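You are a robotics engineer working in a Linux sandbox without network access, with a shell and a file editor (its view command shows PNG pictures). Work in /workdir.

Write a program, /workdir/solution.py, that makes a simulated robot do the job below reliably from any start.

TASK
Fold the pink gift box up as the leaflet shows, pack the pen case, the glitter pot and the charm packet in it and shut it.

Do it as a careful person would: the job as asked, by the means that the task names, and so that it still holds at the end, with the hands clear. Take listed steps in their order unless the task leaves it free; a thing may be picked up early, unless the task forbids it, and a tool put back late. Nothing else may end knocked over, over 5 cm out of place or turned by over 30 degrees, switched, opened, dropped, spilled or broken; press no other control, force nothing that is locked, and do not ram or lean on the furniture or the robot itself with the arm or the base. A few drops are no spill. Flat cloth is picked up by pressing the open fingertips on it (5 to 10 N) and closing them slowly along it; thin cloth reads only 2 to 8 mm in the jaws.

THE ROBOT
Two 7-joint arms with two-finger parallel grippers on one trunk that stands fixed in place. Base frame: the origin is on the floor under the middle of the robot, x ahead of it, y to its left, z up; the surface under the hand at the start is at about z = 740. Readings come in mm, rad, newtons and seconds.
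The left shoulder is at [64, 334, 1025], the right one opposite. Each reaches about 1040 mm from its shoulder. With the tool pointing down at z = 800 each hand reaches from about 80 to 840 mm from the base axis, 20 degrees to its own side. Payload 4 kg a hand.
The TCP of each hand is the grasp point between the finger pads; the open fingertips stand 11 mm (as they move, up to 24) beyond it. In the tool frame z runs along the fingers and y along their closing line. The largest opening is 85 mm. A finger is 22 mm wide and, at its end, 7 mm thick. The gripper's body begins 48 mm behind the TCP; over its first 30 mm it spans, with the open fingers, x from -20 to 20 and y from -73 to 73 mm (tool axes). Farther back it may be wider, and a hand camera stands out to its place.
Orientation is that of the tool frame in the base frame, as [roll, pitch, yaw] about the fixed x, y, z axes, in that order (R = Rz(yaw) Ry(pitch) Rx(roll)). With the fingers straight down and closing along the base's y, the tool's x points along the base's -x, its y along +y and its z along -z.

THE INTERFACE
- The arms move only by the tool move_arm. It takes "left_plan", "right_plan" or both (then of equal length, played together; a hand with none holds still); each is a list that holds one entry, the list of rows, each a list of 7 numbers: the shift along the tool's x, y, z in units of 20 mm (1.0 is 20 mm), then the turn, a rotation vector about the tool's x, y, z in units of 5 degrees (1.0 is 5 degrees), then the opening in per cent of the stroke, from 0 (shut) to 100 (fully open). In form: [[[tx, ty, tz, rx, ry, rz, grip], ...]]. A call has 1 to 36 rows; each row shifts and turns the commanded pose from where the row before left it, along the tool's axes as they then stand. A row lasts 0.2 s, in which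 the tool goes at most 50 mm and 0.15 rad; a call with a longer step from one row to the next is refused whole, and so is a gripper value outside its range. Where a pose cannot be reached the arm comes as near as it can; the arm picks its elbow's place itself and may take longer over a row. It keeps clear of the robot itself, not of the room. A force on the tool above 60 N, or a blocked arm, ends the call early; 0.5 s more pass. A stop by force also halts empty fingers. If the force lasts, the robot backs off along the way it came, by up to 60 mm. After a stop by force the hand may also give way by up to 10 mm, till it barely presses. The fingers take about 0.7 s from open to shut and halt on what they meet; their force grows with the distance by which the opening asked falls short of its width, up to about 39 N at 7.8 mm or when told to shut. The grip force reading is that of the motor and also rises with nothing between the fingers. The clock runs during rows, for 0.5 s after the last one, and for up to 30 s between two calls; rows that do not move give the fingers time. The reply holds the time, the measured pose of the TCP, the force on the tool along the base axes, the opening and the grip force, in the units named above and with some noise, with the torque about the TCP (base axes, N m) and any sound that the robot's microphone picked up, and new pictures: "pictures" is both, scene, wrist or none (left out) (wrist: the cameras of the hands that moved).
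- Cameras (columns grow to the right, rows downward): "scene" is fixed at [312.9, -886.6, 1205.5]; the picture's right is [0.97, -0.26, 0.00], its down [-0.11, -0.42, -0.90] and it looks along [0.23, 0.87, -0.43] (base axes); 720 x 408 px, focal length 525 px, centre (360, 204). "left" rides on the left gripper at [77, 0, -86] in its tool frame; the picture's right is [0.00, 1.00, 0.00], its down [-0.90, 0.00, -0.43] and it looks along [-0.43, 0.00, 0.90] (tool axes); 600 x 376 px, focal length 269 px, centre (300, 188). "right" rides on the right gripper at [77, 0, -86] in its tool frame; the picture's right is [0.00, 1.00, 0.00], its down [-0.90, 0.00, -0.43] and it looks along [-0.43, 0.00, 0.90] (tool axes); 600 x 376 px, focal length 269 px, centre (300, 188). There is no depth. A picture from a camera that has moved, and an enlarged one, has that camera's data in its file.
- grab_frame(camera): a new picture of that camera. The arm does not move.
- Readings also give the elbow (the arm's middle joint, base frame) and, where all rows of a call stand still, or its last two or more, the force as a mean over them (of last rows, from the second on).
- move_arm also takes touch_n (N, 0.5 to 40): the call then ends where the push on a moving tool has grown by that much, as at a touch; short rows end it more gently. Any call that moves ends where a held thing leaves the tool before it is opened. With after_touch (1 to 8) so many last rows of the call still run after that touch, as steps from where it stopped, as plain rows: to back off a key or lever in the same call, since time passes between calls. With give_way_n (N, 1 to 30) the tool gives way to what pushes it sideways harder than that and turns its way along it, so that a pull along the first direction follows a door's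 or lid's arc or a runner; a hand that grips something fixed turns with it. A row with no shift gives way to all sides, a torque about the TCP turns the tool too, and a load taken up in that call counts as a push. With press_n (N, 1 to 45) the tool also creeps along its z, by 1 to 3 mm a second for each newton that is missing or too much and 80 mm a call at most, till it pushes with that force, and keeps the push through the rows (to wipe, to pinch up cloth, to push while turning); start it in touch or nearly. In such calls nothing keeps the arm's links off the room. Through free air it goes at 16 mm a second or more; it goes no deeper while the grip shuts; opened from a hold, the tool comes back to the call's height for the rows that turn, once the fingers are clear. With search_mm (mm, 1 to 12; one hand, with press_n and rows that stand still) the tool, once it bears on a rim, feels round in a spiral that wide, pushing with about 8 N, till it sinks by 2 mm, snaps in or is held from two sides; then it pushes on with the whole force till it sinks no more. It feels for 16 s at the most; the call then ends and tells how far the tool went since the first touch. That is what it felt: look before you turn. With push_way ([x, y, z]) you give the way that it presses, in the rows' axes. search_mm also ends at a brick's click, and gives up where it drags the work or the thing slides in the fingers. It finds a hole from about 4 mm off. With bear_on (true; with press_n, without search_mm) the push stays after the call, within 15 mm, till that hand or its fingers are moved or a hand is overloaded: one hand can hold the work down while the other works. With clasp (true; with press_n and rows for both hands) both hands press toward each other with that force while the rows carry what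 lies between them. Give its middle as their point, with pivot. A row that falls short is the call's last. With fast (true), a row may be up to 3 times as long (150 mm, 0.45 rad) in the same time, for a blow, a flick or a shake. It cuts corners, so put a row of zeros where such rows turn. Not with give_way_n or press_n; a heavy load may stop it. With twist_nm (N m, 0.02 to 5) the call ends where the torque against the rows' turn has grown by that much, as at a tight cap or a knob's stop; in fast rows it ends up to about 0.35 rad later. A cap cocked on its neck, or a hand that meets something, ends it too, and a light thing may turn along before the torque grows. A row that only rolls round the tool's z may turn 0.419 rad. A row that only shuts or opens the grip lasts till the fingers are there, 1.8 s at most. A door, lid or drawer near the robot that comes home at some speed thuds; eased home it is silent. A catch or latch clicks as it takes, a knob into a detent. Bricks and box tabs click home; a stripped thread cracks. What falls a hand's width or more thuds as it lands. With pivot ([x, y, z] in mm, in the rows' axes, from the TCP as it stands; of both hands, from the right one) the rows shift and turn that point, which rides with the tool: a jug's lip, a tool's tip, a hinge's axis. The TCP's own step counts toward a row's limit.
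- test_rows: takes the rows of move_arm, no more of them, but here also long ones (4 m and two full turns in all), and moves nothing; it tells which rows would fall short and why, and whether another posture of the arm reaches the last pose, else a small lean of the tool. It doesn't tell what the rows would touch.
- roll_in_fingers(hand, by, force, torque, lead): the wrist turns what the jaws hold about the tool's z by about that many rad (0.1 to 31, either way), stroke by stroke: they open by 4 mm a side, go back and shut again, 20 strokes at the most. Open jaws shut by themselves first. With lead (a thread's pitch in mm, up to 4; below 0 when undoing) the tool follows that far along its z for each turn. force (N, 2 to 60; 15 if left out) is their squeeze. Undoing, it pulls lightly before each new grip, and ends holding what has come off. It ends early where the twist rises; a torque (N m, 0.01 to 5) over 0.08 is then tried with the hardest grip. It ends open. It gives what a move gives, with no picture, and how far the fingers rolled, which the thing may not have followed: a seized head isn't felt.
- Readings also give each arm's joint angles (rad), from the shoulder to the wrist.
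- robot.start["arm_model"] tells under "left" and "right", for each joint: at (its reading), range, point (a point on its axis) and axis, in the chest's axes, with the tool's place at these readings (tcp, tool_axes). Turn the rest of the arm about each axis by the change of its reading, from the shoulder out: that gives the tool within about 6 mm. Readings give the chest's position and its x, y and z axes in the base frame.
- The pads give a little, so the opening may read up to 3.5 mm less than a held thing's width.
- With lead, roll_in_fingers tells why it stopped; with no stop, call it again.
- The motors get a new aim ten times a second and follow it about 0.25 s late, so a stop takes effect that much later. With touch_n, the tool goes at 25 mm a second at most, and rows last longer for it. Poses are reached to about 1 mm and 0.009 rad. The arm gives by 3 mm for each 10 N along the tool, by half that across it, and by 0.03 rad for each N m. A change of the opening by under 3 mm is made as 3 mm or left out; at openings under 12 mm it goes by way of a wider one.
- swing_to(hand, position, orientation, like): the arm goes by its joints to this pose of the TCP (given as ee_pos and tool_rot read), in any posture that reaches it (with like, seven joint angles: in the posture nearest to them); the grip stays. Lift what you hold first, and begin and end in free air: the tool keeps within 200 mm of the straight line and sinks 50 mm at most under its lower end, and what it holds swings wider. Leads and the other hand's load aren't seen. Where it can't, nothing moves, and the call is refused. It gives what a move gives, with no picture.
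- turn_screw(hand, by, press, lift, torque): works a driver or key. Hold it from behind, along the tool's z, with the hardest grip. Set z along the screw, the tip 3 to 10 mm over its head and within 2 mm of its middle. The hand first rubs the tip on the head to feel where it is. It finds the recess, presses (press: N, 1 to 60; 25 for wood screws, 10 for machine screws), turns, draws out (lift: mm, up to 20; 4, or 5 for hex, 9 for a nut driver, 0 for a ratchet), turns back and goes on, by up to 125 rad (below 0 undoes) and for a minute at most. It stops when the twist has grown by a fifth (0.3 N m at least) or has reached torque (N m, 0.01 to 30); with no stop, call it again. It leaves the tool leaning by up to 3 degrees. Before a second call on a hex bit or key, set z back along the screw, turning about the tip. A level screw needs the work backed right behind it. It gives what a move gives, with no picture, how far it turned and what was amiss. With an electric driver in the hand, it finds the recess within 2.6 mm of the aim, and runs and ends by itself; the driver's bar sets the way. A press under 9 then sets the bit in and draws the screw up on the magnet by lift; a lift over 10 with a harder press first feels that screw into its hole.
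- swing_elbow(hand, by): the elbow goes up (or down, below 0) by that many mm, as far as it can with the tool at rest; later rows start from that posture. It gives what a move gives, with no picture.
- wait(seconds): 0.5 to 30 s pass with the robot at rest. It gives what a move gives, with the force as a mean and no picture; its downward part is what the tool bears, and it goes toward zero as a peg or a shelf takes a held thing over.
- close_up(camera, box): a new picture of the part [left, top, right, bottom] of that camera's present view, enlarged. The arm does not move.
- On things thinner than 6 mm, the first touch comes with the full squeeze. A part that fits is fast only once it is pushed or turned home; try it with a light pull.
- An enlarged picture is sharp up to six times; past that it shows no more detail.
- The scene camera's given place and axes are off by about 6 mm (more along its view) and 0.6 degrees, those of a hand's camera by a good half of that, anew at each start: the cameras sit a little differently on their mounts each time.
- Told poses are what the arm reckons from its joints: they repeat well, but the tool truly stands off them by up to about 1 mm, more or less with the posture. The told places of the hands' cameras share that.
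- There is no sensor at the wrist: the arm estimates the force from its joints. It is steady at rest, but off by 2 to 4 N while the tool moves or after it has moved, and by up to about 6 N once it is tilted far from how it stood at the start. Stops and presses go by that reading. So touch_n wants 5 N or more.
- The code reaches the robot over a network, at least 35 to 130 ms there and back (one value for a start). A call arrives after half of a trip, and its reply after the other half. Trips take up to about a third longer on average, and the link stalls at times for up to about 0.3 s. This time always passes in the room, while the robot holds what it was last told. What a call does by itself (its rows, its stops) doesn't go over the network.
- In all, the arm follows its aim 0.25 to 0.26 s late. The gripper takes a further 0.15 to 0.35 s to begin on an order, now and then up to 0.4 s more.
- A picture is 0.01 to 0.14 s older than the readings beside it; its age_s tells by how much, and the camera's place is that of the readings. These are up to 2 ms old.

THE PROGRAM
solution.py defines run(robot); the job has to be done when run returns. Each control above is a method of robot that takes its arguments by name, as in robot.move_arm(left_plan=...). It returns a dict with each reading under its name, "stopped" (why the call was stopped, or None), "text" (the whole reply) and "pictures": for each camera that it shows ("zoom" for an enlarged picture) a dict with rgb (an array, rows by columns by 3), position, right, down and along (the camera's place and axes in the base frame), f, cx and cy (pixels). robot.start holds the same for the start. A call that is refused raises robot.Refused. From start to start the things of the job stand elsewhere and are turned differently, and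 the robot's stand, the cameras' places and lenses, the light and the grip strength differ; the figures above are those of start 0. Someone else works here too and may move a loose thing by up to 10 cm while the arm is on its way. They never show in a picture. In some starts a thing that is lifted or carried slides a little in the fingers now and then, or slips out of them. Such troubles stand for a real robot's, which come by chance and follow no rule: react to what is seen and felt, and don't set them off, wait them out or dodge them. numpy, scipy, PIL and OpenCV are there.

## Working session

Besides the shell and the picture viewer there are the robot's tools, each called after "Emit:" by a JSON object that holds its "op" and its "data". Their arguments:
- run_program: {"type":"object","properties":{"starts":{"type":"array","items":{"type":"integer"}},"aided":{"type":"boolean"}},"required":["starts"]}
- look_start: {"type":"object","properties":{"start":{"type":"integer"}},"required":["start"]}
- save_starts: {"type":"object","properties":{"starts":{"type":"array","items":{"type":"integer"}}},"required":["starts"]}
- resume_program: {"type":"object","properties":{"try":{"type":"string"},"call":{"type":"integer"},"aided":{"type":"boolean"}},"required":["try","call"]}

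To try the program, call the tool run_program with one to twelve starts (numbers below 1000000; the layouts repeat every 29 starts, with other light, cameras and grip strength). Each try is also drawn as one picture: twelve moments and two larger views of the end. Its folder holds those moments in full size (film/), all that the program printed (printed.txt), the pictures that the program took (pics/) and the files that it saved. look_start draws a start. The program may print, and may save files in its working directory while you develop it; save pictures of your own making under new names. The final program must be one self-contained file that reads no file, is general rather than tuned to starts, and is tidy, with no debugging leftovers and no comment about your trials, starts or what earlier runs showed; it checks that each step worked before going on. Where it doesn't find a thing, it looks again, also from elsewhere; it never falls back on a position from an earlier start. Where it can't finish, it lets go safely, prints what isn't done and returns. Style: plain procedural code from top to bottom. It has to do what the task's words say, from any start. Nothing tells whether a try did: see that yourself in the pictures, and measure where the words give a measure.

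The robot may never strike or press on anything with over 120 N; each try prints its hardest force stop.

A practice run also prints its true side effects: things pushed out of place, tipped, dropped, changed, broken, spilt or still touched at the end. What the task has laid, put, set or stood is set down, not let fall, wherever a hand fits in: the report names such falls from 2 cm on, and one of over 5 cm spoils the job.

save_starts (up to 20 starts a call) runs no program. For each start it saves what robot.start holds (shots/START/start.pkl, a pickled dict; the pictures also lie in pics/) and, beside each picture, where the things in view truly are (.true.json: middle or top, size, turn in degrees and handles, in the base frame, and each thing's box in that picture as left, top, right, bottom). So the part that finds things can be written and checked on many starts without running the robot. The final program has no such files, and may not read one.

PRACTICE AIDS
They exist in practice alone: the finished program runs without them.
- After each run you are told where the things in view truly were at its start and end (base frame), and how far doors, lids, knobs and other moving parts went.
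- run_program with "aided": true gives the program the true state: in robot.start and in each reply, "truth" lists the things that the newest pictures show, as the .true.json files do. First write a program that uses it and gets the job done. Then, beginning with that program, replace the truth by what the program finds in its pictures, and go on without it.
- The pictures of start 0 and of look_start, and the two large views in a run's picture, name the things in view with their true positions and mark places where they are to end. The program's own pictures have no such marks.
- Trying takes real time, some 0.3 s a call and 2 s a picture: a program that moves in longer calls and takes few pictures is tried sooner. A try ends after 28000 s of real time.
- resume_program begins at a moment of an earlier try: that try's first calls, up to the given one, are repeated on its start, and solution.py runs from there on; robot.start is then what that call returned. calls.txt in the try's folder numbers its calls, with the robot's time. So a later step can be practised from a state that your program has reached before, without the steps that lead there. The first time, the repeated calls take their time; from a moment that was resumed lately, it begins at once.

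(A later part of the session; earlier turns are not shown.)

```bash
cd /workdir; cat src/p4.py
```

```text
# ---------------------------------------------------------------- finding things and setting them out

def go_over(hand, x, y, height, camera):
    """Bring a hand over a place given in the base frame, its camera toward that heading."""
    travel(hand, tip(local(box, [x, y, TABLE + height]), tool(heading(camera - box["yaw"]))))


def side_views():
    for hand in BOTH:
        go_over(hand, box["x"] - 30, box["y"] + hand * 190, 260, 0)
    return take_views(BOTH)


def survey():
    """Find the blank, and from its outline in several pictures how the hand cameras really sit."""
    box.update(dict.fromkeys(PANELS, 0.0), x=480.0, y=0.0, yaw=0.0, tipped=0)
    first = {hand: robot.start["pictures"][NAME.get(hand, "scene")] for hand in (None, *BOTH)}
    warmth.update({hand: colour_cast(make_view(picture, hand)) for hand, picture in first.items()})
    scan_box([make_view(picture, hand) for hand, picture in first.items()], 260, range(-72, 73, 6))
    for _ in range(3):
        go_to_look(BOTH, 60)
        views = take_views(BOTH)
        scan_box(views, 150, range(-40, 41, 4))
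        views += side_views()
        if fit_box(views, calibrate=True):
            return views
    raise Trouble("the flat box is not to be found")


def find_item(name, views):
    """Note the item's place, from the given pictures or else from new ones around the box."""
    near = items.get(name, {"x": box["x"], "y": box["y"], "yaw": 0.0})
    found = spot_item(name, near, 550, views)
    side = LEFT if near["y"] > box["y"] else RIGHT
    lookouts = [(hand, x, box["y"] + hand * y, hand * camera) for hand in (side, -side)
                for x, y, camera in ((400, 280, 0), (520, 250, 0), (470, 260, -60), (330, 330, 20), (480, 380, -30))]
    for hand, x, y, camera in [(side, near["x"] - 20, near["y"], 0)] * (name in items) + lookouts:
        if not found:
            if np.linalg.norm(aim[-hand][0][:2] - [x, y]) < 280:
                go_to_look([-hand], 0, 300)
            go_over(hand, x, y, 250, camera)
            found = spot_item(name, {**near, "x": x, "y": y}, 400, take_views([hand]))
    if not found:
        raise Trouble(f"the {name} is not to be found")
    items[name] = found


def room(points, but=None):
    """How far the nearest of some points of the base frame lies beside any item."""
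    beside = [np.abs(local(state, points)) - ITEMS[name][1].max(axis=0) for name, state in items.items() if name != but]
    return np.linalg.norm(np.maximum(beside, 0)[..., :2], axis=-1).min()


def past_walls(points):
    """How far each point of the base frame lies outside the middle of the box's walls; below 0 inside."""
    return np.max(np.abs(local(box, points))[..., :2] - [73, 92], axis=-1)


def clear_lane(y):
    """The y nearest to the given one at which the fingers have room on both sides of the box, within reach."""
    corners = np.vstack([place(state, ITEMS[name][1]) for name, state in items.items()])
    sides = corners[past_walls(corners) > 0, 1]
    low = max(sides[sides < box["y"]], default=-np.inf) + 195
    high = min(sides[sides > box["y"]], default=np.inf) - 195
    return np.clip(np.clip(y, low, high) if low < high else (low + high) / 2, -175, 175)


def look_round():
    """Find the box and the things around it anew, and move the box's home out of their way."""
    if box["tipped"]:
        doubts.append(TIPPING)
    look(BOTH, 70)
    views = side_views()
    for name, state in items.items():
        items[name] = spot_item(name, state, 150, views) or state
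    home["y"] = clear_lane(home["y"])


def carry_poses(hand):
    """The hand's poses while it takes the box along to its home."""
    position, axes, width = aim[hand]
    count = int(np.hypot(home["x"] - box["x"], home["y"] - box["y"]) / 8 + abs(box["yaw"]) / 2) + 2
    stages = np.linspace(*([state[key] for key in home] for state in (box, home)), count + 1)[1:]
    return [(place(stage, local(box, position)), turn(Z, stage["yaw"] - box["yaw"]) @ axes, width)
            for stage in (dict(zip(home, values)) for values in stages)]


def at_home(slack):
    return all(abs(box[key] - home[key]) < slack * most for key, most in (("x", 10), ("y", 15), ("yaw", 4)))


def slide_blank():
    """Take the flat blank lightly by its side edges and slide it home."""
    u = max(range(-50, 51, 10), key=lambda u: min(50, room(place(box, [[u, 158, 0], [u, -158, 0]]))) + u / 20)
    for hand in BOTH:
        travel(hand, tip([u, hand * 156, 130], tool(U)))
    expected = place(box, [100, 0, 0])
    if not fit_box(take_views(BOTH)) or np.linalg.norm(place(box, [100, 0, 0]) - expected) > 15:
        raise Trouble("the blank has been moved")
    move_hands({hand: [tip([u, hand * 156, 50], tool(U))] for hand in BOTH})
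    move_hands({hand: [tip([u, hand * 156, 6], tool(U))] for hand in BOTH}, touch_n=10)
    move_hands({hand: [tip([u, hand * v, -1], tool(U)) for v in (156, 144)] for hand in BOTH}, step=4, still=1)
    move_hands({hand: carry_poses(hand) for hand in BOTH}, still=1)
    box.update(home)
    move_hands({hand: [shifted(hand, hand * 10 * V), shifted(hand, [0, hand * 10, 30])] for hand in BOTH}, step=8)


def slide_by_wall(hand, point, axes):
    """Pinch an upright wall at that point and slide the box home by it."""
    travel(hand, tip(point + 100 * Z, axes, width=30))
    move(hand, [tip(point, axes, width=30)], touch_n=10)
    move(hand, [shifted(hand, width=0)], still=3)
    if opening(hand) < 1:
        raise Trouble("the wall is not in the fingers")
    move(hand, carry_poses(hand), still=1)
    move(hand, [shifted(hand, width=30)], still=3)
    for state in items.values():
        centre = place(state, [0, 0, 0])
        if past_walls(centre) < 0:
            state["x"], state["y"], _ = place(home, local(box, centre))
    box.update(home)


def bring_home(slack=1.0):
    """Slide the box to its home, in the way that its state allows, unless it lies near enough."""
    if at_home(slack):
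        return True
    if box["tipped"]:
        slide_by_wall(RIGHT, [76.5, 0, 0] + turn(V, box["back wall"]) @ [-41.5, -91.6, 28], tool(U))
    elif reading["clicks"] >= 2:
        slide_by_wall(-near_hand(), [-73, 0, 30], outward(-near_hand()))
    elif box["right side"] >= 75:
        slide_by_wall(RIGHT, [0, -91.6, 30], tool(U))
    else:
        slide_blank()
    look_round()
    return at_home(slack)


# ---------------------------------------------------------------- folding

def near_hand():
    """The hand on whose side the box lies: it has the reach for the far end, the other for the near end."""
    return LEFT if box["y"] > 0 else RIGHT


def finger_at(crease, way, axes, out, up):
    """The pose with the fingers' side facing a crease, `out` from it along `way`, and their end `up` high."""
    return against(crease + out * way + (up + 7 * abs(axes[2, 1])) * Z, -way, axes)


def finger_arc(crease, axes, angles, radii):
    """The poses in which the fingers go up and round a crease that lies across the box, from before it."""
    return [finger_at(crease, -U, axes, radius * cos(angle), radius * sin(angle))
            for angle, radius in np.broadcast(angles, radii)]


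def bite(hand, crease, way, length, axes):
    """Push the fingertips on a flat panel's edge hard enough to lift it by friction; gives the overlap."""
    come_down(hand, *(finger_at(crease, way, axes, length + 6, up) for up in (60, 8)))
    rest, depth = force(hand), 7.0
    move(hand, [finger_at(crease, way, axes, out, -1.5) for out in (length + 6, length - depth)], step=4, still=2)
    for _ in range(4):
        felt = force(hand) - rest
        missing = 15 - (felt @ way - 0.4 * max(felt[2], 0))
        if missing < 2:
            break
        depth += np.clip(0.6 * missing, 2, 5)
        move(hand, [finger_at(crease, way, axes, length - depth, -1.5)], step=3, still=2)
    return depth


def bend_up(hand, name, along, length, axes, top, dwell):
    """Lift a panel by its edge, bend it to `top` and keep it there, so that the crease takes a set."""
    _, point, way, _ = PANELS[name]
    crease = np.array([*point, 0.0]) + along

    def swept(radius, angle, beside=0.0):
        return finger_at(crease, way, axes, radius * cos(angle) + beside * sin(angle),
                         radius * sin(angle) + beside * (1 - cos(angle)))

    if box[name] < 20:
        depth = bite(hand, crease, way, length, axes)
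        move(hand, [swept(length - depth, angle) for angle in np.linspace(0, 45, 13)], step=10)
        move(hand, [finger_at(crease, way, axes, length + 4, up) for up in (0.7 * (length - depth), 1)], step=8)
    else:
        come_down(hand, *(finger_at(crease, way, axes, length + 6, up) for up in (60, 2)))
    move(hand, [swept(length - 10, angle) for angle in np.linspace(2, 90, 16)], step=6)
    over = [swept(length - 10, angle, CARD / 2) for angle in np.linspace(92, top, 2 + int((top - 92) / 9))]
    move(hand, over, step=12)
    wait(dwell)
    move(hand, over[::-1] + [finger_at(crease, way, axes, 28, up) for up in (length - 5, 70)], step=15)


def bend_ear(hand, end, top):
    """Sweep the front (-1) or back (+1) ear of the hand's upright side inward.

    The fingers rise on the way, which keeps the ear's corner from digging into the card below."""
    def swept(angle, radius=40, up=14):
        return tip([end * (73.2 + radius * cos(angle)), hand * (91.6 - radius * sin(angle)), up], outward(hand))

    come_down(hand, swept(-75, 48, 74), swept(-75, 48))
    move(hand, [swept(angle, np.interp(angle, [60, 110], [44, 40]), np.interp(angle, [-20, 80, top], [8, 23, 14]))
                for angle in np.linspace(-60, top, 16)], step=15, touch_n=20)
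    wait(7)
    move(hand, [swept(angle) for angle in np.linspace(top - 15, 45, 6)] + [swept(45, up=74)], step=20)


def fold_side(hand):
    """Stand the hand's side up, while the other hand holds the base."""
    side, front_ear, back_ear = (f"{NAME[hand]} {part}" for part in ("side", "front ear", "back ear"))
    hold(-hand, [0, -hand * 25, CARD], outward(-hand, 20), 38, 0)
    if box[side] < 75:
        doubts.extend([{side: range(0, 111, 4)}, {front_ear: range(-60, 1, 5)}, {back_ear: range(-60, 1, 5)}])
        travel(hand, tip([0, hand * 150, 130], outward(hand)))
        bend_up(hand, side, 0 * U, 48, outward(hand), 175, 12)
        box.update({side: 88.0, front_ear: -40.0, back_ear: -40.0})
    finish_holding(hand, 0)
    return box[side] >= 75


def fold_ears(hand):
    """Turn the two ears of the hand's side in, while the other hand holds the base."""
    ears = {f"{NAME[hand]} front ear": (-1, 140), f"{NAME[hand]} back ear": (1, 138)}
    hold(-hand, [0, -hand * 25, CARD], outward(-hand, 20), 38, 0)
    for ear, (end, top) in ears.items():
        if doubts:
            look_at_held(hand, 0)
        if box[ear] < 82:
            doubts.append({ear: range(-60, 96, 5)})
            travel(hand, tip([0, hand * 150, 130], outward(hand)))
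            bend_ear(hand, end, top)
            box[ear] = 92.0
    finish_holding(hand, 0)
    return min(box[ear] for ear in ears) >= 82


def raise_front(hand, v):
    """Lift the front wall by the inner wall's edge till it stands and the inner wall points inward."""
    crease, axes = np.array([-76.7, v, 0.0]), tool(U)
    travel(hand, tip([-185, v, 130], axes))
    extent = -np.vstack(box_solids(box))[:, 0].min()
    if extent < 135:
        come_down(hand, *(finger_at(crease, -U, axes, 70, up) for up in (60, 3)))
        move(hand, finger_arc(crease, axes, np.linspace(5, 88, 15), 40), step=8)
        wait(6)
        move(hand, [finger_at(crease, -U, axes, 4, 64)], step=10)
        return
    if box["wall top"] < 15:
        depth = bite(hand, crease, -U, 100.3, axes)
        move(hand, finger_arc(crease, axes, np.r_[0:30:2, 30:59:4], 100.3 - depth), step=12)
        box.update({"front wall": 5.0, "wall top": 24.0})
        move(hand, [finger_at(crease, -U, axes, 108, up) for up in (60, 110)], step=15)
        locate_box(take_views([hand]))
    # The fingers start anew well below the edge, so that they cannot slip off it.
    angles = np.linspace(3, 114, 32)
    move(hand, [finger_at(crease, -U, axes, 108, up) for up in (60, 5)], touch_n=10)
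    move(hand, finger_arc(crease, axes, angles, np.interp(angles, [3, 22, 51], [94, 78, 68])), step=10)


def roll_inner_wall(hand, v):
    """Roll the inner wall down with one open finger, then pinch both walls so that the tabs pass."""
    def inner_pad(u, up, width):
        return tip([u, v, up], outward(hand), y=hand * width / 2, width=width)

    def rolled(angle, radius):
        u, up = -69.9 + radius * cos(angle) + 1.4 * sin(angle), 48.2 - radius * sin(angle) + 1.4 * cos(angle)
        return inner_pad(u, up, u + 84)

    move(hand, [tip([-32, v, 58], tool(U))], step=6)
    move(hand, [tip([-32, v, 58], tool(heading(hand * angle))) for angle in np.linspace(0, 90, 13)])
    move(hand, [inner_pad(-32, 58, width) for width in np.linspace(7, 56, 8)], still=2)
    move(hand, [inner_pad(-32, 54, 54)] + [rolled(angle, 37.5) for angle in np.linspace(0, 50, 11)], still=1)
    move(hand, [rolled(angle, radius) for angle, radius in np.linspace([53, 39], [66, 42], 6)], still=2)
    for u, width in ((-68, 19), (-71, 10), (-73, 0)):
        move(hand, [(tip([u, v, 9], outward(hand), width=15)[0], outward(hand), width)], step=3, still=3)
    if opening(hand) < 5:
        raise Trouble("the front wall is not in the fingers")


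def press_tabs(hand, push):
    """Press on the front wall's top with that force, to drive the tabs into their slots."""
    def over(up):
        return against([-73, hand * 60, up], -Z, outward(hand, 25))

    move(hand, [over(75), over(60)], still=3)
    rest = force(hand)
    for up in range(47, 26, -3):
        move(hand, [over(up)], step=3, still=2)
        if force(hand)[2] - rest[2] > push:
            break
    wait(3)
    move(hand, [over(75)], step=15)


def fold_front():
    """Stand the front wall up and roll the inner wall over the ears till both tabs click home."""
    hand = -near_hand()
    hold(-hand, [35, -hand * 25, CARD], outward(-hand, 25), 38, -40)
    try:
        raise_front(hand, hand * 25)
    finally:
        doubts.append({"front wall": (0, 12, 50, 90), "wall top": (0, 35, 60, 90), "inner wall": (0, 30, 60, 90)})
    roll_inner_wall(hand, hand * 25)
    ease_off(-hand)
    move(-hand, [shifted(-hand, 68 * Z)])
    for width in (9.3, 8.2, 10.4, 7.5, 11.2):
        # A loose pinch of the right width keeps the tabs over their slots and lets them slide.
        move(hand, [shifted(hand, width=width)], still=4)
        press_tabs(-hand, 36)
        if reading["clicks"] >= 2:
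            break
        move(hand, [shifted(hand, width=0)], still=6)
    move(hand, [shifted(hand, width=16)], still=3)
    if reading["clicks"] >= 2:
        press_tabs(-hand, 42)
    move(hand, [shifted(hand, width=34)], still=3)
    move(hand, [shifted(hand, 70 * Z)], step=10)
    box.update({"front wall": 90.0, "wall top": 90.0, "inner wall": 90.0})
    move(-hand, [shifted(-hand, [0, -hand * 70, 55])])
< truncated lines 321-410 >
...] - np.abs(local(box, points)[:, :2] - [4.5, 0]))


def grip_turn(name, hand):
    """The heading for the camera and the lean toward it with which the hand best takes the item."""
    state = items[name]
    length, width, _ = ITEMS[name][1].max(axis=0)
    between = 15 if len(ITEMS[name][1]) > 8 else 180 if length > width else 90
    turns = (state["yaw"] + np.arange(0, 360, between) + 180) % 360 - 180
    ease = -hand * 60 if length > width else 0

    def awkwardness(choice):
        camera, lean = choice
        centre = place(state, [0, 0, 4])
        fingers = [centre + side * (width + 12) * heading(camera + 90) for side in BOTH]
        space = min(*np.sign(past_walls(centre)) * past_walls(fingers) - 4, room(fingers, name))
        way = heading(camera - box["yaw"])
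        strain = posture(hand, tip(local(box, centre), tool(way, way, lean)))[1]
        return max(26 - space, 0) + abs(camera - ease) / 30 + abs(lean) / 5 + 200 * strain

    return min(((camera, lean) for camera in turns if abs(camera - ease) <= 100 for lean in (0, 18, -18)),
               key=awkwardness)


def gripping(point, camera, lean, width):
    """The pose with the fingers' lowest corner as high as the point, and their middle over it."""
    way = heading(camera - box["yaw"])
    return tip(point + 11 * abs(sin(lean)) * Z, tool(way, way, lean), width=width)


def pick(name, hand):
    """Look at the item from close by and grip it. Gives the tool's lean."""
    width = 2 * ITEMS[name][1][:, 1].max()

    def over(height, gap):
        return gripping(local(box, place(items[name], height * Z)), camera, lean, gap)

    for _ in range(4):
        camera, lean = grip_turn(name, hand)
        travel(hand, over(150, STROKE))
        views = take_views([hand])
        move(hand, [over(65, STROKE)], still=1)
        views += take_views([hand])
        found = spot_item(name, items[name], 80, views)
        if found and np.hypot(found["x"] - items[name]["x"], found["y"] - items[name]["y"]) < 12:
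            break
        move(hand, [over(200, STROKE)], still=1)
        find_item(name, take_views([hand]))
    else:
        raise Trouble(f"the {name} does not keep its place")
    if len(ITEMS[name][1]) == 8:
        camera += (found["yaw"] - camera + 45) % 90 - 45
    items[name] = found
    gap = width + (22 if past_walls(place(found, [0, 0, 0])) > width / 2 + 40 else 9)
    move(hand, [over(60, gap)], still=3)
    move(hand, [over(5, gap)], touch_n=10)
    move(hand, [(*over(5, width)[:2], 10)], still=4)
    if not holds(hand) or opening(hand) > width + 4:
        raise Trouble(f"the {name} is not in the fingers")
    return lean


def holds(hand):
    return opening(hand) > aim[hand][2] + 4


def set_down(hand, pose, highest=14):
    """Lower what is held till it bears, and let go of it there, unless it met something higher up."""
    try:
        move(hand, [pose], touch_n=8)
    except Trouble:
        if holds(hand) and aim[hand][0][2] - pose[0][2] > highest:
            raise
    if holds(hand):
        move(hand, [shifted(hand, width=opening(hand) + 10)], still=4)
    move(hand, [shifted(hand, 70 * Z)], step=15)


def free_spot(name, hand):
    """The (u, v) and the camera's heading, near the usual ones, at which the item and the fingers fit in."""
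    length, width, _ = ITEMS[name][1].max(axis=0)
    body = [(along, across, 0) for along in np.linspace(-length, length, 9) for across in np.linspace(-width, width, 4)]
    fingers = [(along, side * (width + 17), 0) for along in (-11, 11) for side in BOTH]

    def awkwardness(choice):
        u, v, camera = choice
        own, beside = (place(box, points @ turn(Z, camera).T + [u, v, 0]) for points in (body, fingers))
        space = min(room(own, name), room(beside, name), floor_room(own), floor_room(beside) + 9)
        return 30 * max(4 - space, 0) + np.hypot(u - usual[0], v - usual[1]) + abs(camera) / 3

    usual = SPOTS[name]
    spots = usual + np.mgrid[-90:91:6, -96:97:6].reshape(2, -1).T
    cameras = (-hand * 90,) if length > width else (0, -hand * 90)
    return min(((u, v, camera) for u, v in spots if max(abs(u), abs(v)) < 60 for camera in cameras), key=awkwardness)


def carry_in(name, hand, lean):
    """Carry the gripped item in from the side and set it on the box's floor; tells whether it stayed in the fingers.

    Where something is in the way, it is put back."""
    *spot, camera = free_spot(name, hand)
    origin, width = aim[hand], opening(hand)

    def at(u, v, height):
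        return *gripping(np.array([u, v, 5 + height]), box["yaw"] + camera, lean, width)[:2], origin[2]

    def carry_to(pose):
        if holds(hand):
            way.append(pose)
            move(hand, [pose], step=25, still=1)
            items[name] = {"x": pose[0][0], "y": pose[0][1], "yaw": box["yaw"] + camera}

    way, start = [], items[name]
    v = local(box, origin[0])[1]
    try:
        carry_to(shifted(hand, 68 * Z))
        if abs(v) > 90:
            carry_to(shifted(hand, hand * max(190 - abs(v), 0) * V))
            carry_to(at(20, hand * 190, 68))
            look([-hand], 0, 200)
        carry_to(at(*spot, 68))
        if not holds(hand):
            return False
        set_down(hand, at(*spot, CARD - 1.5))
        return True
    except Trouble:
        if holds(hand):
            move(hand, way[::-1], step=25)
            set_down(hand, origin)
            items[name] = start
        raise


def feels_top(hand, point):
    """Lower the shut fingertips over the point; tells whether they met something higher than an item lying flat."""
    move(hand, [shifted(hand, 30 * Z), tip(point + 62 * Z, tool(U))], still=2)
    try:
        move(hand, [tip(point + 35 * Z, tool(U))], touch_n=6)
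    except Trouble:
        return True
    return False


def topple(name, hand):
    """Feel whether a fallen item stands on its edge, and if so stroke its top away from the side wall, twice."""
    u, v, _ = local(box, place(items[name], [0, 0, 0]))
    travel(hand, tip([u, v, 130], tool(U)))
    for off_wall in hand * v - 92 + np.array([0, -14, 14]):
        away = np.sign(off_wall) * hand * V
        start = [u, hand * 92, 0] + max(abs(off_wall), 13) * away
        stroke = (-2 * Z, 20 * away - 2 * Z, 42 * away - 10 * Z)
        if feels_top(hand, start):
            move(hand, [shifted(hand, shift) for shift in stroke], step=3)
            feels_top(hand, start)
            move(hand, [shifted(hand, shift) for shift in stroke], step=3)
            break
    rise(hand)


def lies_across(name):
    """Whether the item reaches over a side wall, and so leans on it."""
    u, v, _ = np.abs(local(box, place(items[name], ITEMS[name][1]))).T
    return u.min() < 70 and v.min() < 84 and v.max() > 100


def lay_flat(name, hand):
    """Grip a long item that leans on a side wall by its lower part, and lay it level on the table."""
    length, width, _ = ITEMS[name][1].max(axis=0)
    camera = box["yaw"] - hand * 90
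    camera += (items[name]["yaw"] - camera + 90) % 180 - 90
    centre = place(items[name], [0, 0, 5])
    inward = np.sign(92 - abs(local(box, centre)[1]))
    foot = local(box, centre + inward * (length - 35) * heading(camera))
    travel(hand, gripping(foot + 150 * Z, camera, 25 * inward, 2 * width + 18))
    move(hand, [gripping(foot, camera, 25 * inward, 2 * width + 18)], touch_n=10)
    move(hand, [shifted(hand, width=10)], still=4)
    if not holds(hand):
        raise Trouble(f"the {name} is not in the fingers")
    above, down = ((*gripping(np.array([20, hand * 250, up]), camera, 0, 2 * width)[:2], 10) for up in (85, 3))
    move(hand, [shifted(hand, 78 * Z), above], step=25, still=1)
    items[name] = {**items[name], "x": above[0][0], "y": above[0][1]}
    set_down(hand, down, 35)


def look_for(name, hand):
    """Lift the hand from where it left the item, and find the box and the item anew."""
    views = take_views([hand])
    rise(hand, 200)
    views += take_views([hand])
    if not locate_box(views[1:] + take_views([-hand])):
        look(BOTH, 0)
    find_item(name, views)


def pack(name):
    """Put one item on the box's floor, and see where it lies, as it may have slipped on the way."""
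    length, width, _ = ITEMS[name][1].max(axis=0)
    hand = LEFT if items[name]["y"] > box["y"] else RIGHT
    go_to_look([-hand], 0, 200)
    if lies_across(name):
        (lay_flat if length > width else topple)(name, hand)
    elif not carry_in(name, hand, pick(name, hand)) and length == width:
        look_for(name, hand)
        topple(name, hand)
    look_for(name, hand)
    return floor_room(place(items[name], ITEMS[name][1])) > 0


# ---------------------------------------------------------------- shutting

def behind_lid(hand, u, v, angle):
    """The pose with the fingers' side at (u, v), as high as the lid's far part when it stands at that angle."""
    return tip([u, v, max(190 * sin(angle) - 25, 10)], tool(U, hand * V, 10), x=-11)


def lid_arc(hand, start, end):
    return [behind_lid(hand, 76.5 + 190 * cos(angle), 0, angle)
            for angle in np.linspace(start, end, 2 + int(abs(end - start) / 6))]


def push_lid_up(hand, top):
    """Bring the fingers in from the side, behind the lid and its flap, and push the lid up to that angle."""
    start = box["back wall"]
    behind = np.vstack(box_solids({**box, "lid flap": 45}))[:, 0].max() + 21
    travel(hand, behind_lid(hand, 220, hand * 190, 90))
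    move(hand, [behind_lid(hand, behind, hand * 170, start)])
    come_down(hand, behind_lid(hand, behind, hand * 100, start), behind_lid(hand, behind, 0, start))
    move(hand, lid_arc(hand, start + 3, top), step=15)


def hold_rim(hand):
    """Hold the box by the front wall's outer rim, where the hand is out of the lid's way."""
    hold(hand, [-81, 0, 47], tool(-U, -U, 20), 22, 80)


def on_lid(hand, slope):
    """The pose with the shut fingertips on the lid's outside when it has that slope, the back wall upright."""
    share = np.clip((slope - 95) / 30, 0, 1)
    point = [76.5 + 108 * cos(slope) + 1.4 * sin(slope), 0, 49.4 + 108 * sin(slope) - 1.4 * cos(slope)]
    axes = tool(heading(hand * 90 * share), (1 - share) * hand * V + share * U, 10 + 16 * share)
    return against(point, np.array([-sin(slope), 0, cos(slope)]), axes)


def astride_hinge(hand, slope, u, width=72):
    """The pose with one open finger on the lid at that slope and the other at u, behind the back wall."""
    lean = min(26, 188 - slope)
    reach = width + 7 * (slope + lean < 180)
    up = 49.4 - (1.4 + reach * sin(180 - slope - lean) - (u - 76.5) * sin(slope)) / cos(slope)
    return tip([u, 0, up], tool(hand * V, U, lean), y=hand * width / 2, width=width)


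def before_flap(u, up):
    """The pose with the fingertips' corner that faces the flap at that place."""
    return tip([u, 0, up], tool(-U, -U, 12), x=-11)


def behind_wall(hand, angle, share=0.0):
    """The pose with one open finger behind the back wall at that angle, the other swung that share over the lid."""
    axes = tool(heading(hand * 90 * share), U - 0.7 * (1 - share) * hand * V, (30 - 4 * share) * angle / 90)
    point = [76.5 + 41 * cos(angle), -hand * 11, 41 * sin(angle) + 11 * share ** 2]
    return tip(point, axes, x=-11, y=hand * 36, width=72)


def swing_by_lid(hand):
    """Push the lid over, which stands the back wall up, and open the fingers astride its hinge."""
    push_lid_up(hand, 89)
    move(hand, [on_lid(hand, slope) for slope in np.linspace(95, 128, 14)], step=15, still=1)
    move(hand, [astride_hinge(hand, 128, 19 + 0.9 * width, width) for width in range(8, 73, 8)], still=2)
    move(hand, [astride_hinge(hand, slope, 84) for slope in np.linspace(130, 141, 6)], step=10, still=1)
    return 141


def swing_by_wall(hand):
    """The same for a lid that has sprung open, whose wings clear the ears only if the wall itself is pushed."""
    position, axes, width = behind_wall(hand, 30)
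    above, middle, low = ((position + shift, axes, width) for shift in ([50, 0, 200], [35, 0, 50], [20, 0, 0]))
    travel(hand, above)
    come_down(hand, middle, low)
    move(hand, [behind_wall(hand, angle) for angle in np.linspace(30, 94, 17)], step=8, still=1)
    move(hand, [behind_wall(hand, 91, share) for share in np.linspace(0, 1, 22)], still=1)
    return 153


def swing_lid_over(rear):
    """Bring the lid of the held box nearly down, while the holding hand makes way and goes before the flap."""
    hold_rim(-rear)
    doubts.extend([{"back wall": range(10, 91, 10), "lid": range(0, 97, 6)}, {"lid flap": range(48, 91, 6)}])
    reached = swing_by_lid(rear) if box["lid"] < 24 else swing_by_wall(rear)
    ease_off(-rear)
    move(-rear, [shifted(-rear, [-22, 0, 3]), before_flap(-108, 105)], step=10)
    move(rear, [astride_hinge(rear, slope, 84) for slope in np.linspace(reached + 2, 160, 9)], step=6)
    move(rear, [astride_hinge(rear, 160, 79)], step=3, still=1)


def guide_lid(rear, stages):
    """Take both hands through stages, each a slope of the lid and a place for the fingers before the flap."""
    stages = np.vstack([np.linspace(start, end, 7)[1:] for start, end in zip(stages, stages[1:])])
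    move_hands({rear: [astride_hinge(rear, slope, 79) for slope in stages[:, 0]],
                -rear: [before_flap(u, up) for u, up in stages[:, 1:]]}, still=2)


def tuck_flap(rear):
    """Fold the flap in and lower the lid, with the flap further in each time that its edge meets the wall's top."""
    move(-rear, [before_flap(-57.9 + 26 * cos(slope) + 1.4 * sin(slope), 98.3 + 26 * sin(slope) - 1.4 * cos(slope))
                 for slope in np.linspace(195, 277, 21)], step=10, still=2)
    rest = force(rear)
    for further in (0, 3, 6):
        stages = [(160, further - 56, 72), (167, further - 57.5, 54), (167, -66, 50), (174, -66, 50)]
        guide_lid(rear, stages)
        if force(rear)[2] - rest[2] < 7:
            return guide_lid(rear, [(174, -66, 50), (174, -71, 50), (182, -71, 50)])
        guide_lid(rear, stages[::-1])
    raise Trouble("the lid does not go down")


def shut_lid():
    """Swing the lid over with one hand, tuck its flap behind the front wall with the other, press it home."""
    rear = near_hand()
    front, axes = -rear, tool(-U, -U, 12)
    go_to_look(BOTH, 80)
    swing_lid_over(rear)
    tuck_flap(rear)
    move(front, [shifted(front, [-4, 0, 20]), against([-52, 0, 70], -Z, axes)], step=10)
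    move(front, [against([-52, 0, 49], -Z, axes)], step=3, still=2)
    wait(8)
    move(rear, [shifted(rear, shift) for shift in ([10, 0, 8], [45, 0, 20], [45, 0, 100])], step=10)
    rise(rear, 240)
    move(front, [against([-52, 0, 60], -Z, axes), against([-90, 0, 130], -Z, axes)], step=8)
    box.update({"back wall": 90.0, "lid": 90.0, "lid flap": 88.0})
    look(BOTH, 0)
    views = take_views(BOTH)
    showing = [name for name, state in items.items() if spot_item(name, state, 60, views)]
    return box["back wall"] + box["lid"] >= 174 and len(showing) < 2
```

```bash
cd /workdir; cat src/p1.py src/p5.py; cat dev/drop.py dev/x7.py dev/res.py; ls dev
```

```text
"""Fold the pink gift box, pack the pen case, the glitter pot and the charm packet, and shut it.

Lengths are in mm and angles in degrees. The box frame lies on the table under the middle of the
box's base, with u toward the lid, v to the left and z up. A hand is named by its side, +1 or -1.
A pose is the TCP's position, the tool's axes and the opening of the fingers.
"""
import itertools
import re

import cv2
import numpy as np
from scipy.optimize import least_squares
from scipy.spatial.transform import Rotation

LEFT, RIGHT = 1, -1
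BOTH = (LEFT, RIGHT)
NAME = {LEFT: "left", RIGHT: "right"}
U, V, Z = np.eye(3)
TABLE = 740.0
CARD = 2.8
STROKE = 85.0
SHOULDER = np.array([64.0, 334.0, 1025.0])

robot = None
reading = {}                                    # the robot's latest reply
aim = {}                                        # each hand's commanded pose
mount = {hand: np.zeros(6) for hand in BOTH}    # how far each hand camera sits off its told place
warmth = {}                                     # each camera's colour cast, by its hand
box = {}                                        # the box's place and the angle of each crease
doubts = []                                     # the angles to try for creases worked on since the last look
felt = {}                                       # the force on each hand at the last look
home = {}                                       # where the box is to lie for the work in hand
items = {}                                      # the place of each thing to be packed


class Trouble(Exception):
    """A step did not work."""


# ---------------------------------------------------------------- geometry

def sin(angle):
    return np.sin(np.radians(angle))


def cos(angle):
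    return np.cos(np.radians(angle))


def unit(vector):
    return vector / np.linalg.norm(vector)


def turn(axis, angle):
    return Rotation.from_rotvec(np.radians(angle) * axis).as_matrix()


def heading(angle):
    return cos(angle) * U + sin(angle) * V


def place(thing, points):
    """Points given in a thing's own frame, in the base frame."""
    return np.asarray(points, float) @ turn(Z, thing["yaw"]).T + [thing["x"], thing["y"], TABLE]


def local(thing, points):
    """Points given in the base frame, in a thing's own frame."""
    return (np.asarray(points, float) - place(thing, [0, 0, 0])) @ turn(Z, thing["yaw"])


def fingertip_depth(width):
    """How far the fingers' end stands beyond the TCP at that opening."""
    return np.sqrt(57 ** 2 - (width / 2 - 6) ** 2) - 32.7


def strip(start, end, half_width):
    return [(start, -half_width), (end, -half_width), (end, half_width), (start, half_width)]


def prism(outline, height):
    return np.array([(u, v, z) for z in (0.0, height) for u, v in outline])


def cut_panels():
    """Each panel of the blank: its parent, a point of its crease, the way it extends, its outline."""
    panels = {
        "base": (None, (0, 0), U, strip(-76.7, 76.5, 91.6)),
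        "front wall": ("base", (-76.7, 0), -U, strip(-76.7, -124.6, 93.0)),
        "wall top": ("front wall", (-124.6, 0), -U, strip(-124.6, -131.5, 89.0)),
        "inner wall": ("wall top", (-131.5, 0), -U, strip(-131.5, -177.0, 86.0)),
        "back wall": ("base", (76.5, 0), U, strip(76.5, 124.6, 91.5)),
        "lid": ("back wall", (124.6, 0), U, strip(124.6, 267.5, 87.5)),
        "lid flap": ("lid", (267.5, 0), U, [(267.5, -82), (307, -70.5), (307, 70.5), (267.5, 82)]),
    }
    side = [(-73.2, 91.6), (73.2, 91.6), (73.2, 139.6), (-73.2, 139.6)]
    front_ear = [(-73.2, 94), (-132.5, 94), (-132.5, 127), (-113, 137.5), (-73.2, 137.5)]
    back_ear = [(73.2, 95.5), (127.5, 95.5), (127.5, 127.5), (107.5, 137.5), (73.2, 137.5)]
    wing = [(130, 86.7), (137, 102), (147, 111), (175, 127), (245, 127), (260, 86.7)]
    for s, name in NAME.items():
        mirror = np.array([1, s])
        panels[f"{name} side"] = ("base", (0, s * 91.6), s * V, side * mirror)
        panels[f"{name} front ear"] = (f"{name} side", (-73.2, 0), -U, front_ear * mirror)
        panels[f"{name} back ear"] = (f"{name} side", (73.2, 0), U, back_ear * mirror)
        panels[f"{name} lid wing"] = ("lid", (0, s * 86.7), s * V, wing * mirror)
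    return panels


PANELS = cut_panels()

# Each thing to be packed: its colour, and its corners with the width to be gripped along v.
ITEMS = {
    "pen case": ("teal", prism(strip(-77.5, 77.5, 15), 19)),
    "glitter pot": ("purple", prism([(22 * cos(a), 22 * sin(a)) for a in range(0, 360, 30)], 21)),
    "charm packet": ("yellow", prism(strip(-25, 25, 25), 19)),
}

# Where each is to lie in the box, as (u, v).
SPOTS = {"pen case": (44, 0), "glitter pot": (-22, 38), "charm packet": (-22, -33)}

# The ways in which the box may lie once the back wall's crease has been worked on.
TIPPING = {"tipped": (0, 1), "back wall": range(0, 70, 4)}


def box_solids(state):
    """The corners of each panel in the box frame, with the creases at the state's angles.

    A box that is tipped lies on its back wall and its lid, with the tray in the air."""
    frames, solids = {None: (np.eye(3), np.zeros(3))}, []
    for name, (parent, crease_point, way, outline) in PANELS.items():
        axes, shift = frames[parent]
        pivot = np.array([*crease_point, CARD / 2])
        bend = turn(np.cross(way, Z), state[name])
        frames[name] = (axes @ bend, shift + axes @ (pivot - bend @ pivot))
        solids.append(prism(outline, CARD) @ frames[name][0].T + frames[name][1])
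    axes, shift = frames["back wall" if state["tipped"] else None]
    return [(solid - shift) @ axes for solid in solids]


# ---------------------------------------------------------------- the job

def attempt(what, step, *arguments):
    """Do a step, and do it again from a fresh look until its own check passes."""
    for slack in [2.5] + [1] * 7:
        try:
            if step is not bring_home:
                bring_home(slack)
            if step(*arguments):
                return
            print(f"{what}: not right yet")
        except Trouble as trouble:
            print(f"{what}: {trouble}")
            clear_hands()
            look_round()
    raise Trouble(f"could not {what}")


def clear_hands():
    """Let go with both hands and lift them apart. A hand that the other arm is in the way of goes aside first."""
    for hand in sorted(BOTH, key=lambda hand: -aim[hand][0][2]):
        for aside in (0, 20, 40):
            try:
                move(hand, [shifted(hand, aside * (hand * V + 0.3 * Z))])
                let_go(hand)
                move(hand, [shifted(hand, hand * 40 * V)])
                rise(hand, 240)
                break
            except Trouble as trouble:
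                print(f"the {NAME[hand]} hand is not clear yet: {trouble}")


def fold_box():
    """Find everything, and fold the box in the leaflet's order, up to its open lid."""
    views = survey()
    edge = table_edge(views)
    for name in ITEMS:
        find_item(name, views[2:])
    farthest = place(box, np.vstack(box_solids(box)))[:, 0].max()
    home.update(x=max(min(445, farthest - 310), edge + 195), y=clear_lane(box["y"]), yaw=0.0)
    attempt("set the blank square", bring_home)
    for hand in (RIGHT, LEFT):
        attempt(f"stand the {NAME[hand]} side up", fold_side, hand)
    for hand in (RIGHT, LEFT):
        attempt(f"turn the {NAME[hand]} ears in", fold_ears, hand)
    attempt("fold the front wall", fold_front)
    home.update(x=min(405, farthest - 340))
    attempt("draw the box nearer", bring_home)
    attempt("fold the back wall", fold_back_wall)
    for hand in (RIGHT, LEFT):
        attempt(f"crease the lid's {NAME[hand]} wing", fold_wing, hand)
    attempt("crease the lid's flap", fold_flap)
    attempt("set the box upright", set_upright)
    home.update(x=max(home["x"], edge + 80))


def run(the_robot):
    global robot
    robot = the_robot
    note(robot.start)
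    aim.update({hand: measured(hand) for hand in BOTH})
    undone = ["fold the box", *(f"pack the {name}" for name in ITEMS), "shut the box"]
    try:
        fold_box()
        undone.pop(0)
        for name in ITEMS:
            attempt(f"pack the {name}", pack, name)
            undone.pop(0)
        home.update(y=np.clip(home["y"], -110, 110))
        attempt("set the box square", bring_home)
        attempt("shut the lid", shut_lid)
    except (Trouble, robot.Refused) as trouble:
        print(f"Stopped: {trouble}. Not done: {', '.join(undone)}.")
        clear_hands()
# injected drops while carrying: DROPS[name] = list of v offsets from the wall (positive = outside)
DROPS={}
_ci=carry_in
def _where(name):
    t=_T.get(name); return t and (local(box,t['centre']).round(0),round(t['yaw']-box['yaw']),t['tilt'])
def carry_in(name,hand,lean):
    if not DROPS.get(name): return _ci(name,hand,lean)
    off=DROPS[name].pop(0); pen=name=='pen case'
    camera=-hand*90*pen; w=opening(hand)
    at=lambda u,v:(*gripping(np.array([u,v,73.]),box['yaw']+camera,lean,w)[:2],10)
    move(hand,[shifted(hand,68*Z),at(20,hand*190)],step=25)
    p=at(32 if pen else -4,hand*(92+off)); q=at(36 if pen else -12,hand*(92+off-45))
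    move(hand,[p,(*q[:2],w+12)],step=25,still=3); move(hand,[shifted(hand,width=10)],still=3); p=q
    items[name]={'x':p[0][0],'y':p[0][1],'yaw':box['yaw']+camera}
    _snap('dropped'); r=robot.grab_frame(camera=NAME[hand]); _truth(r); print('DROPPED',name,off,'->',_where(name))
_lf=lay_flat
def lay_flat(name,hand):
    print('LAY',name,local(box,place(items[name],[0,0,0])).round(0),round(items[name]['yaw']),'true',_where(name))
    _lf(name,hand); _snap('laid'); print('LAID',_where(name))
_tp=topple
def topple(name,hand):
    print('TOPPLE',name,local(box,place(items[name],[0,0,0])).round(0),'true',_where(name))
    _tp(name,hand); _snap('toppled'); r=robot.grab_frame(camera=NAME[hand]); _truth(r); print('AFTER',_where(name))
_mv=move
def move(hand,poses,**k):
    if k.get('step')==3 and len(poses)==3:
        print('  at touch',local(box,measured(hand)[0]).round(1),local(box,aim[hand][0]).round(1),force(hand))
        path=stations(hand,poses,3)
        for i in range(0,len(path),4):
            _mv(hand,path[i:i+4],step=3.1); _snap('drag'); r=robot.grab_frame(camera=NAME[-hand]); _truth(r)
            print('  drag',local(box,measured(hand)[0]).round(1),force(hand),_where('charm packet'))
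    else: _mv(hand,poses,**k)
def run(r):
    restore(r,'070_start93',step='crease_one_wing_of_the_lid')
    DROPS.update({'charm packet':[6,-7]})
    def go():
        for name,n in (('charm packet',3),):
            for k in range(n):
                try:
                    ok=pack(name); print('PACK',ok)
                    if ok: break
                except Trouble as t: print('T',t); clear_hands(); look_round()
    guarded(go); _snap('end')
# ---- resume helper
def restore(the_robot,run,n=None,step=None):
    global robot
    robot=the_robot
    first=_pk.load(open('/workdir/shots/12/start.pkl','rb'))
    for k in('arm_model','chest position','chest axes'):
        if k not in robot.start: robot.start[k]=first[k]
    note(robot.start)
    d=_pk.load(open(f'/workdir/runs/{run}/'+(f'v{n:03d}.pkl' if n else f'state_{step}.pkl'),'rb'))
    box.update(dict.fromkeys(PANELS,0.0),tipped=0); box.update(d['box']); mount.update(d['mount']); items.update(d.get('items',{}))
    for h in BOTH: aim[h]=(*measured(h)[:2],max(0,round(opening(h)-0.3)) if opening(h)>3 else 0.0)
    home.update(d.get('home',{})); warmth.update(d.get('warmth',{})); felt.update({h:force(h) for h in BOTH})
    if 'aim' in d: aim.update(d['aim']); doubts.extend(d['doubts']); reading['clicks']=d['clicks']
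def guarded(f,*a):
    try: print('RESULT',f(*a))
    except Trouble as t: print('TROUBLE',t); _snap('trouble'); clear_hands()
arms.py
bad.py
callno.py
chain.py
cls.py
col.py
d.py
drop.py
dry.py
e1.py
e10.py
e11.py
e12.py
e13.py
e14.py
e15.py
e16.py
e17.py
e18.py
e2.py
e3.py
e4.py
e5.py
e6.py
e7.py
e8.py
e9.py
ed.py
endpics.py
hooks.py
item.py
last.sh
lg.sh
lib0.py
lib1.py
lib2.py
loc.py
loc2.py
mk.sh
mont.py
off.py
pcost.py
rect.py
reg.py
res.py
st.py
st2.py
st3.py
st4.py
t.py
tint.py
tint2.py
top.py
truth.py
x1.py
x2.py
x3.py
x4.py
x5.py
x6.py
x7.py
x8.py
z.sh
```

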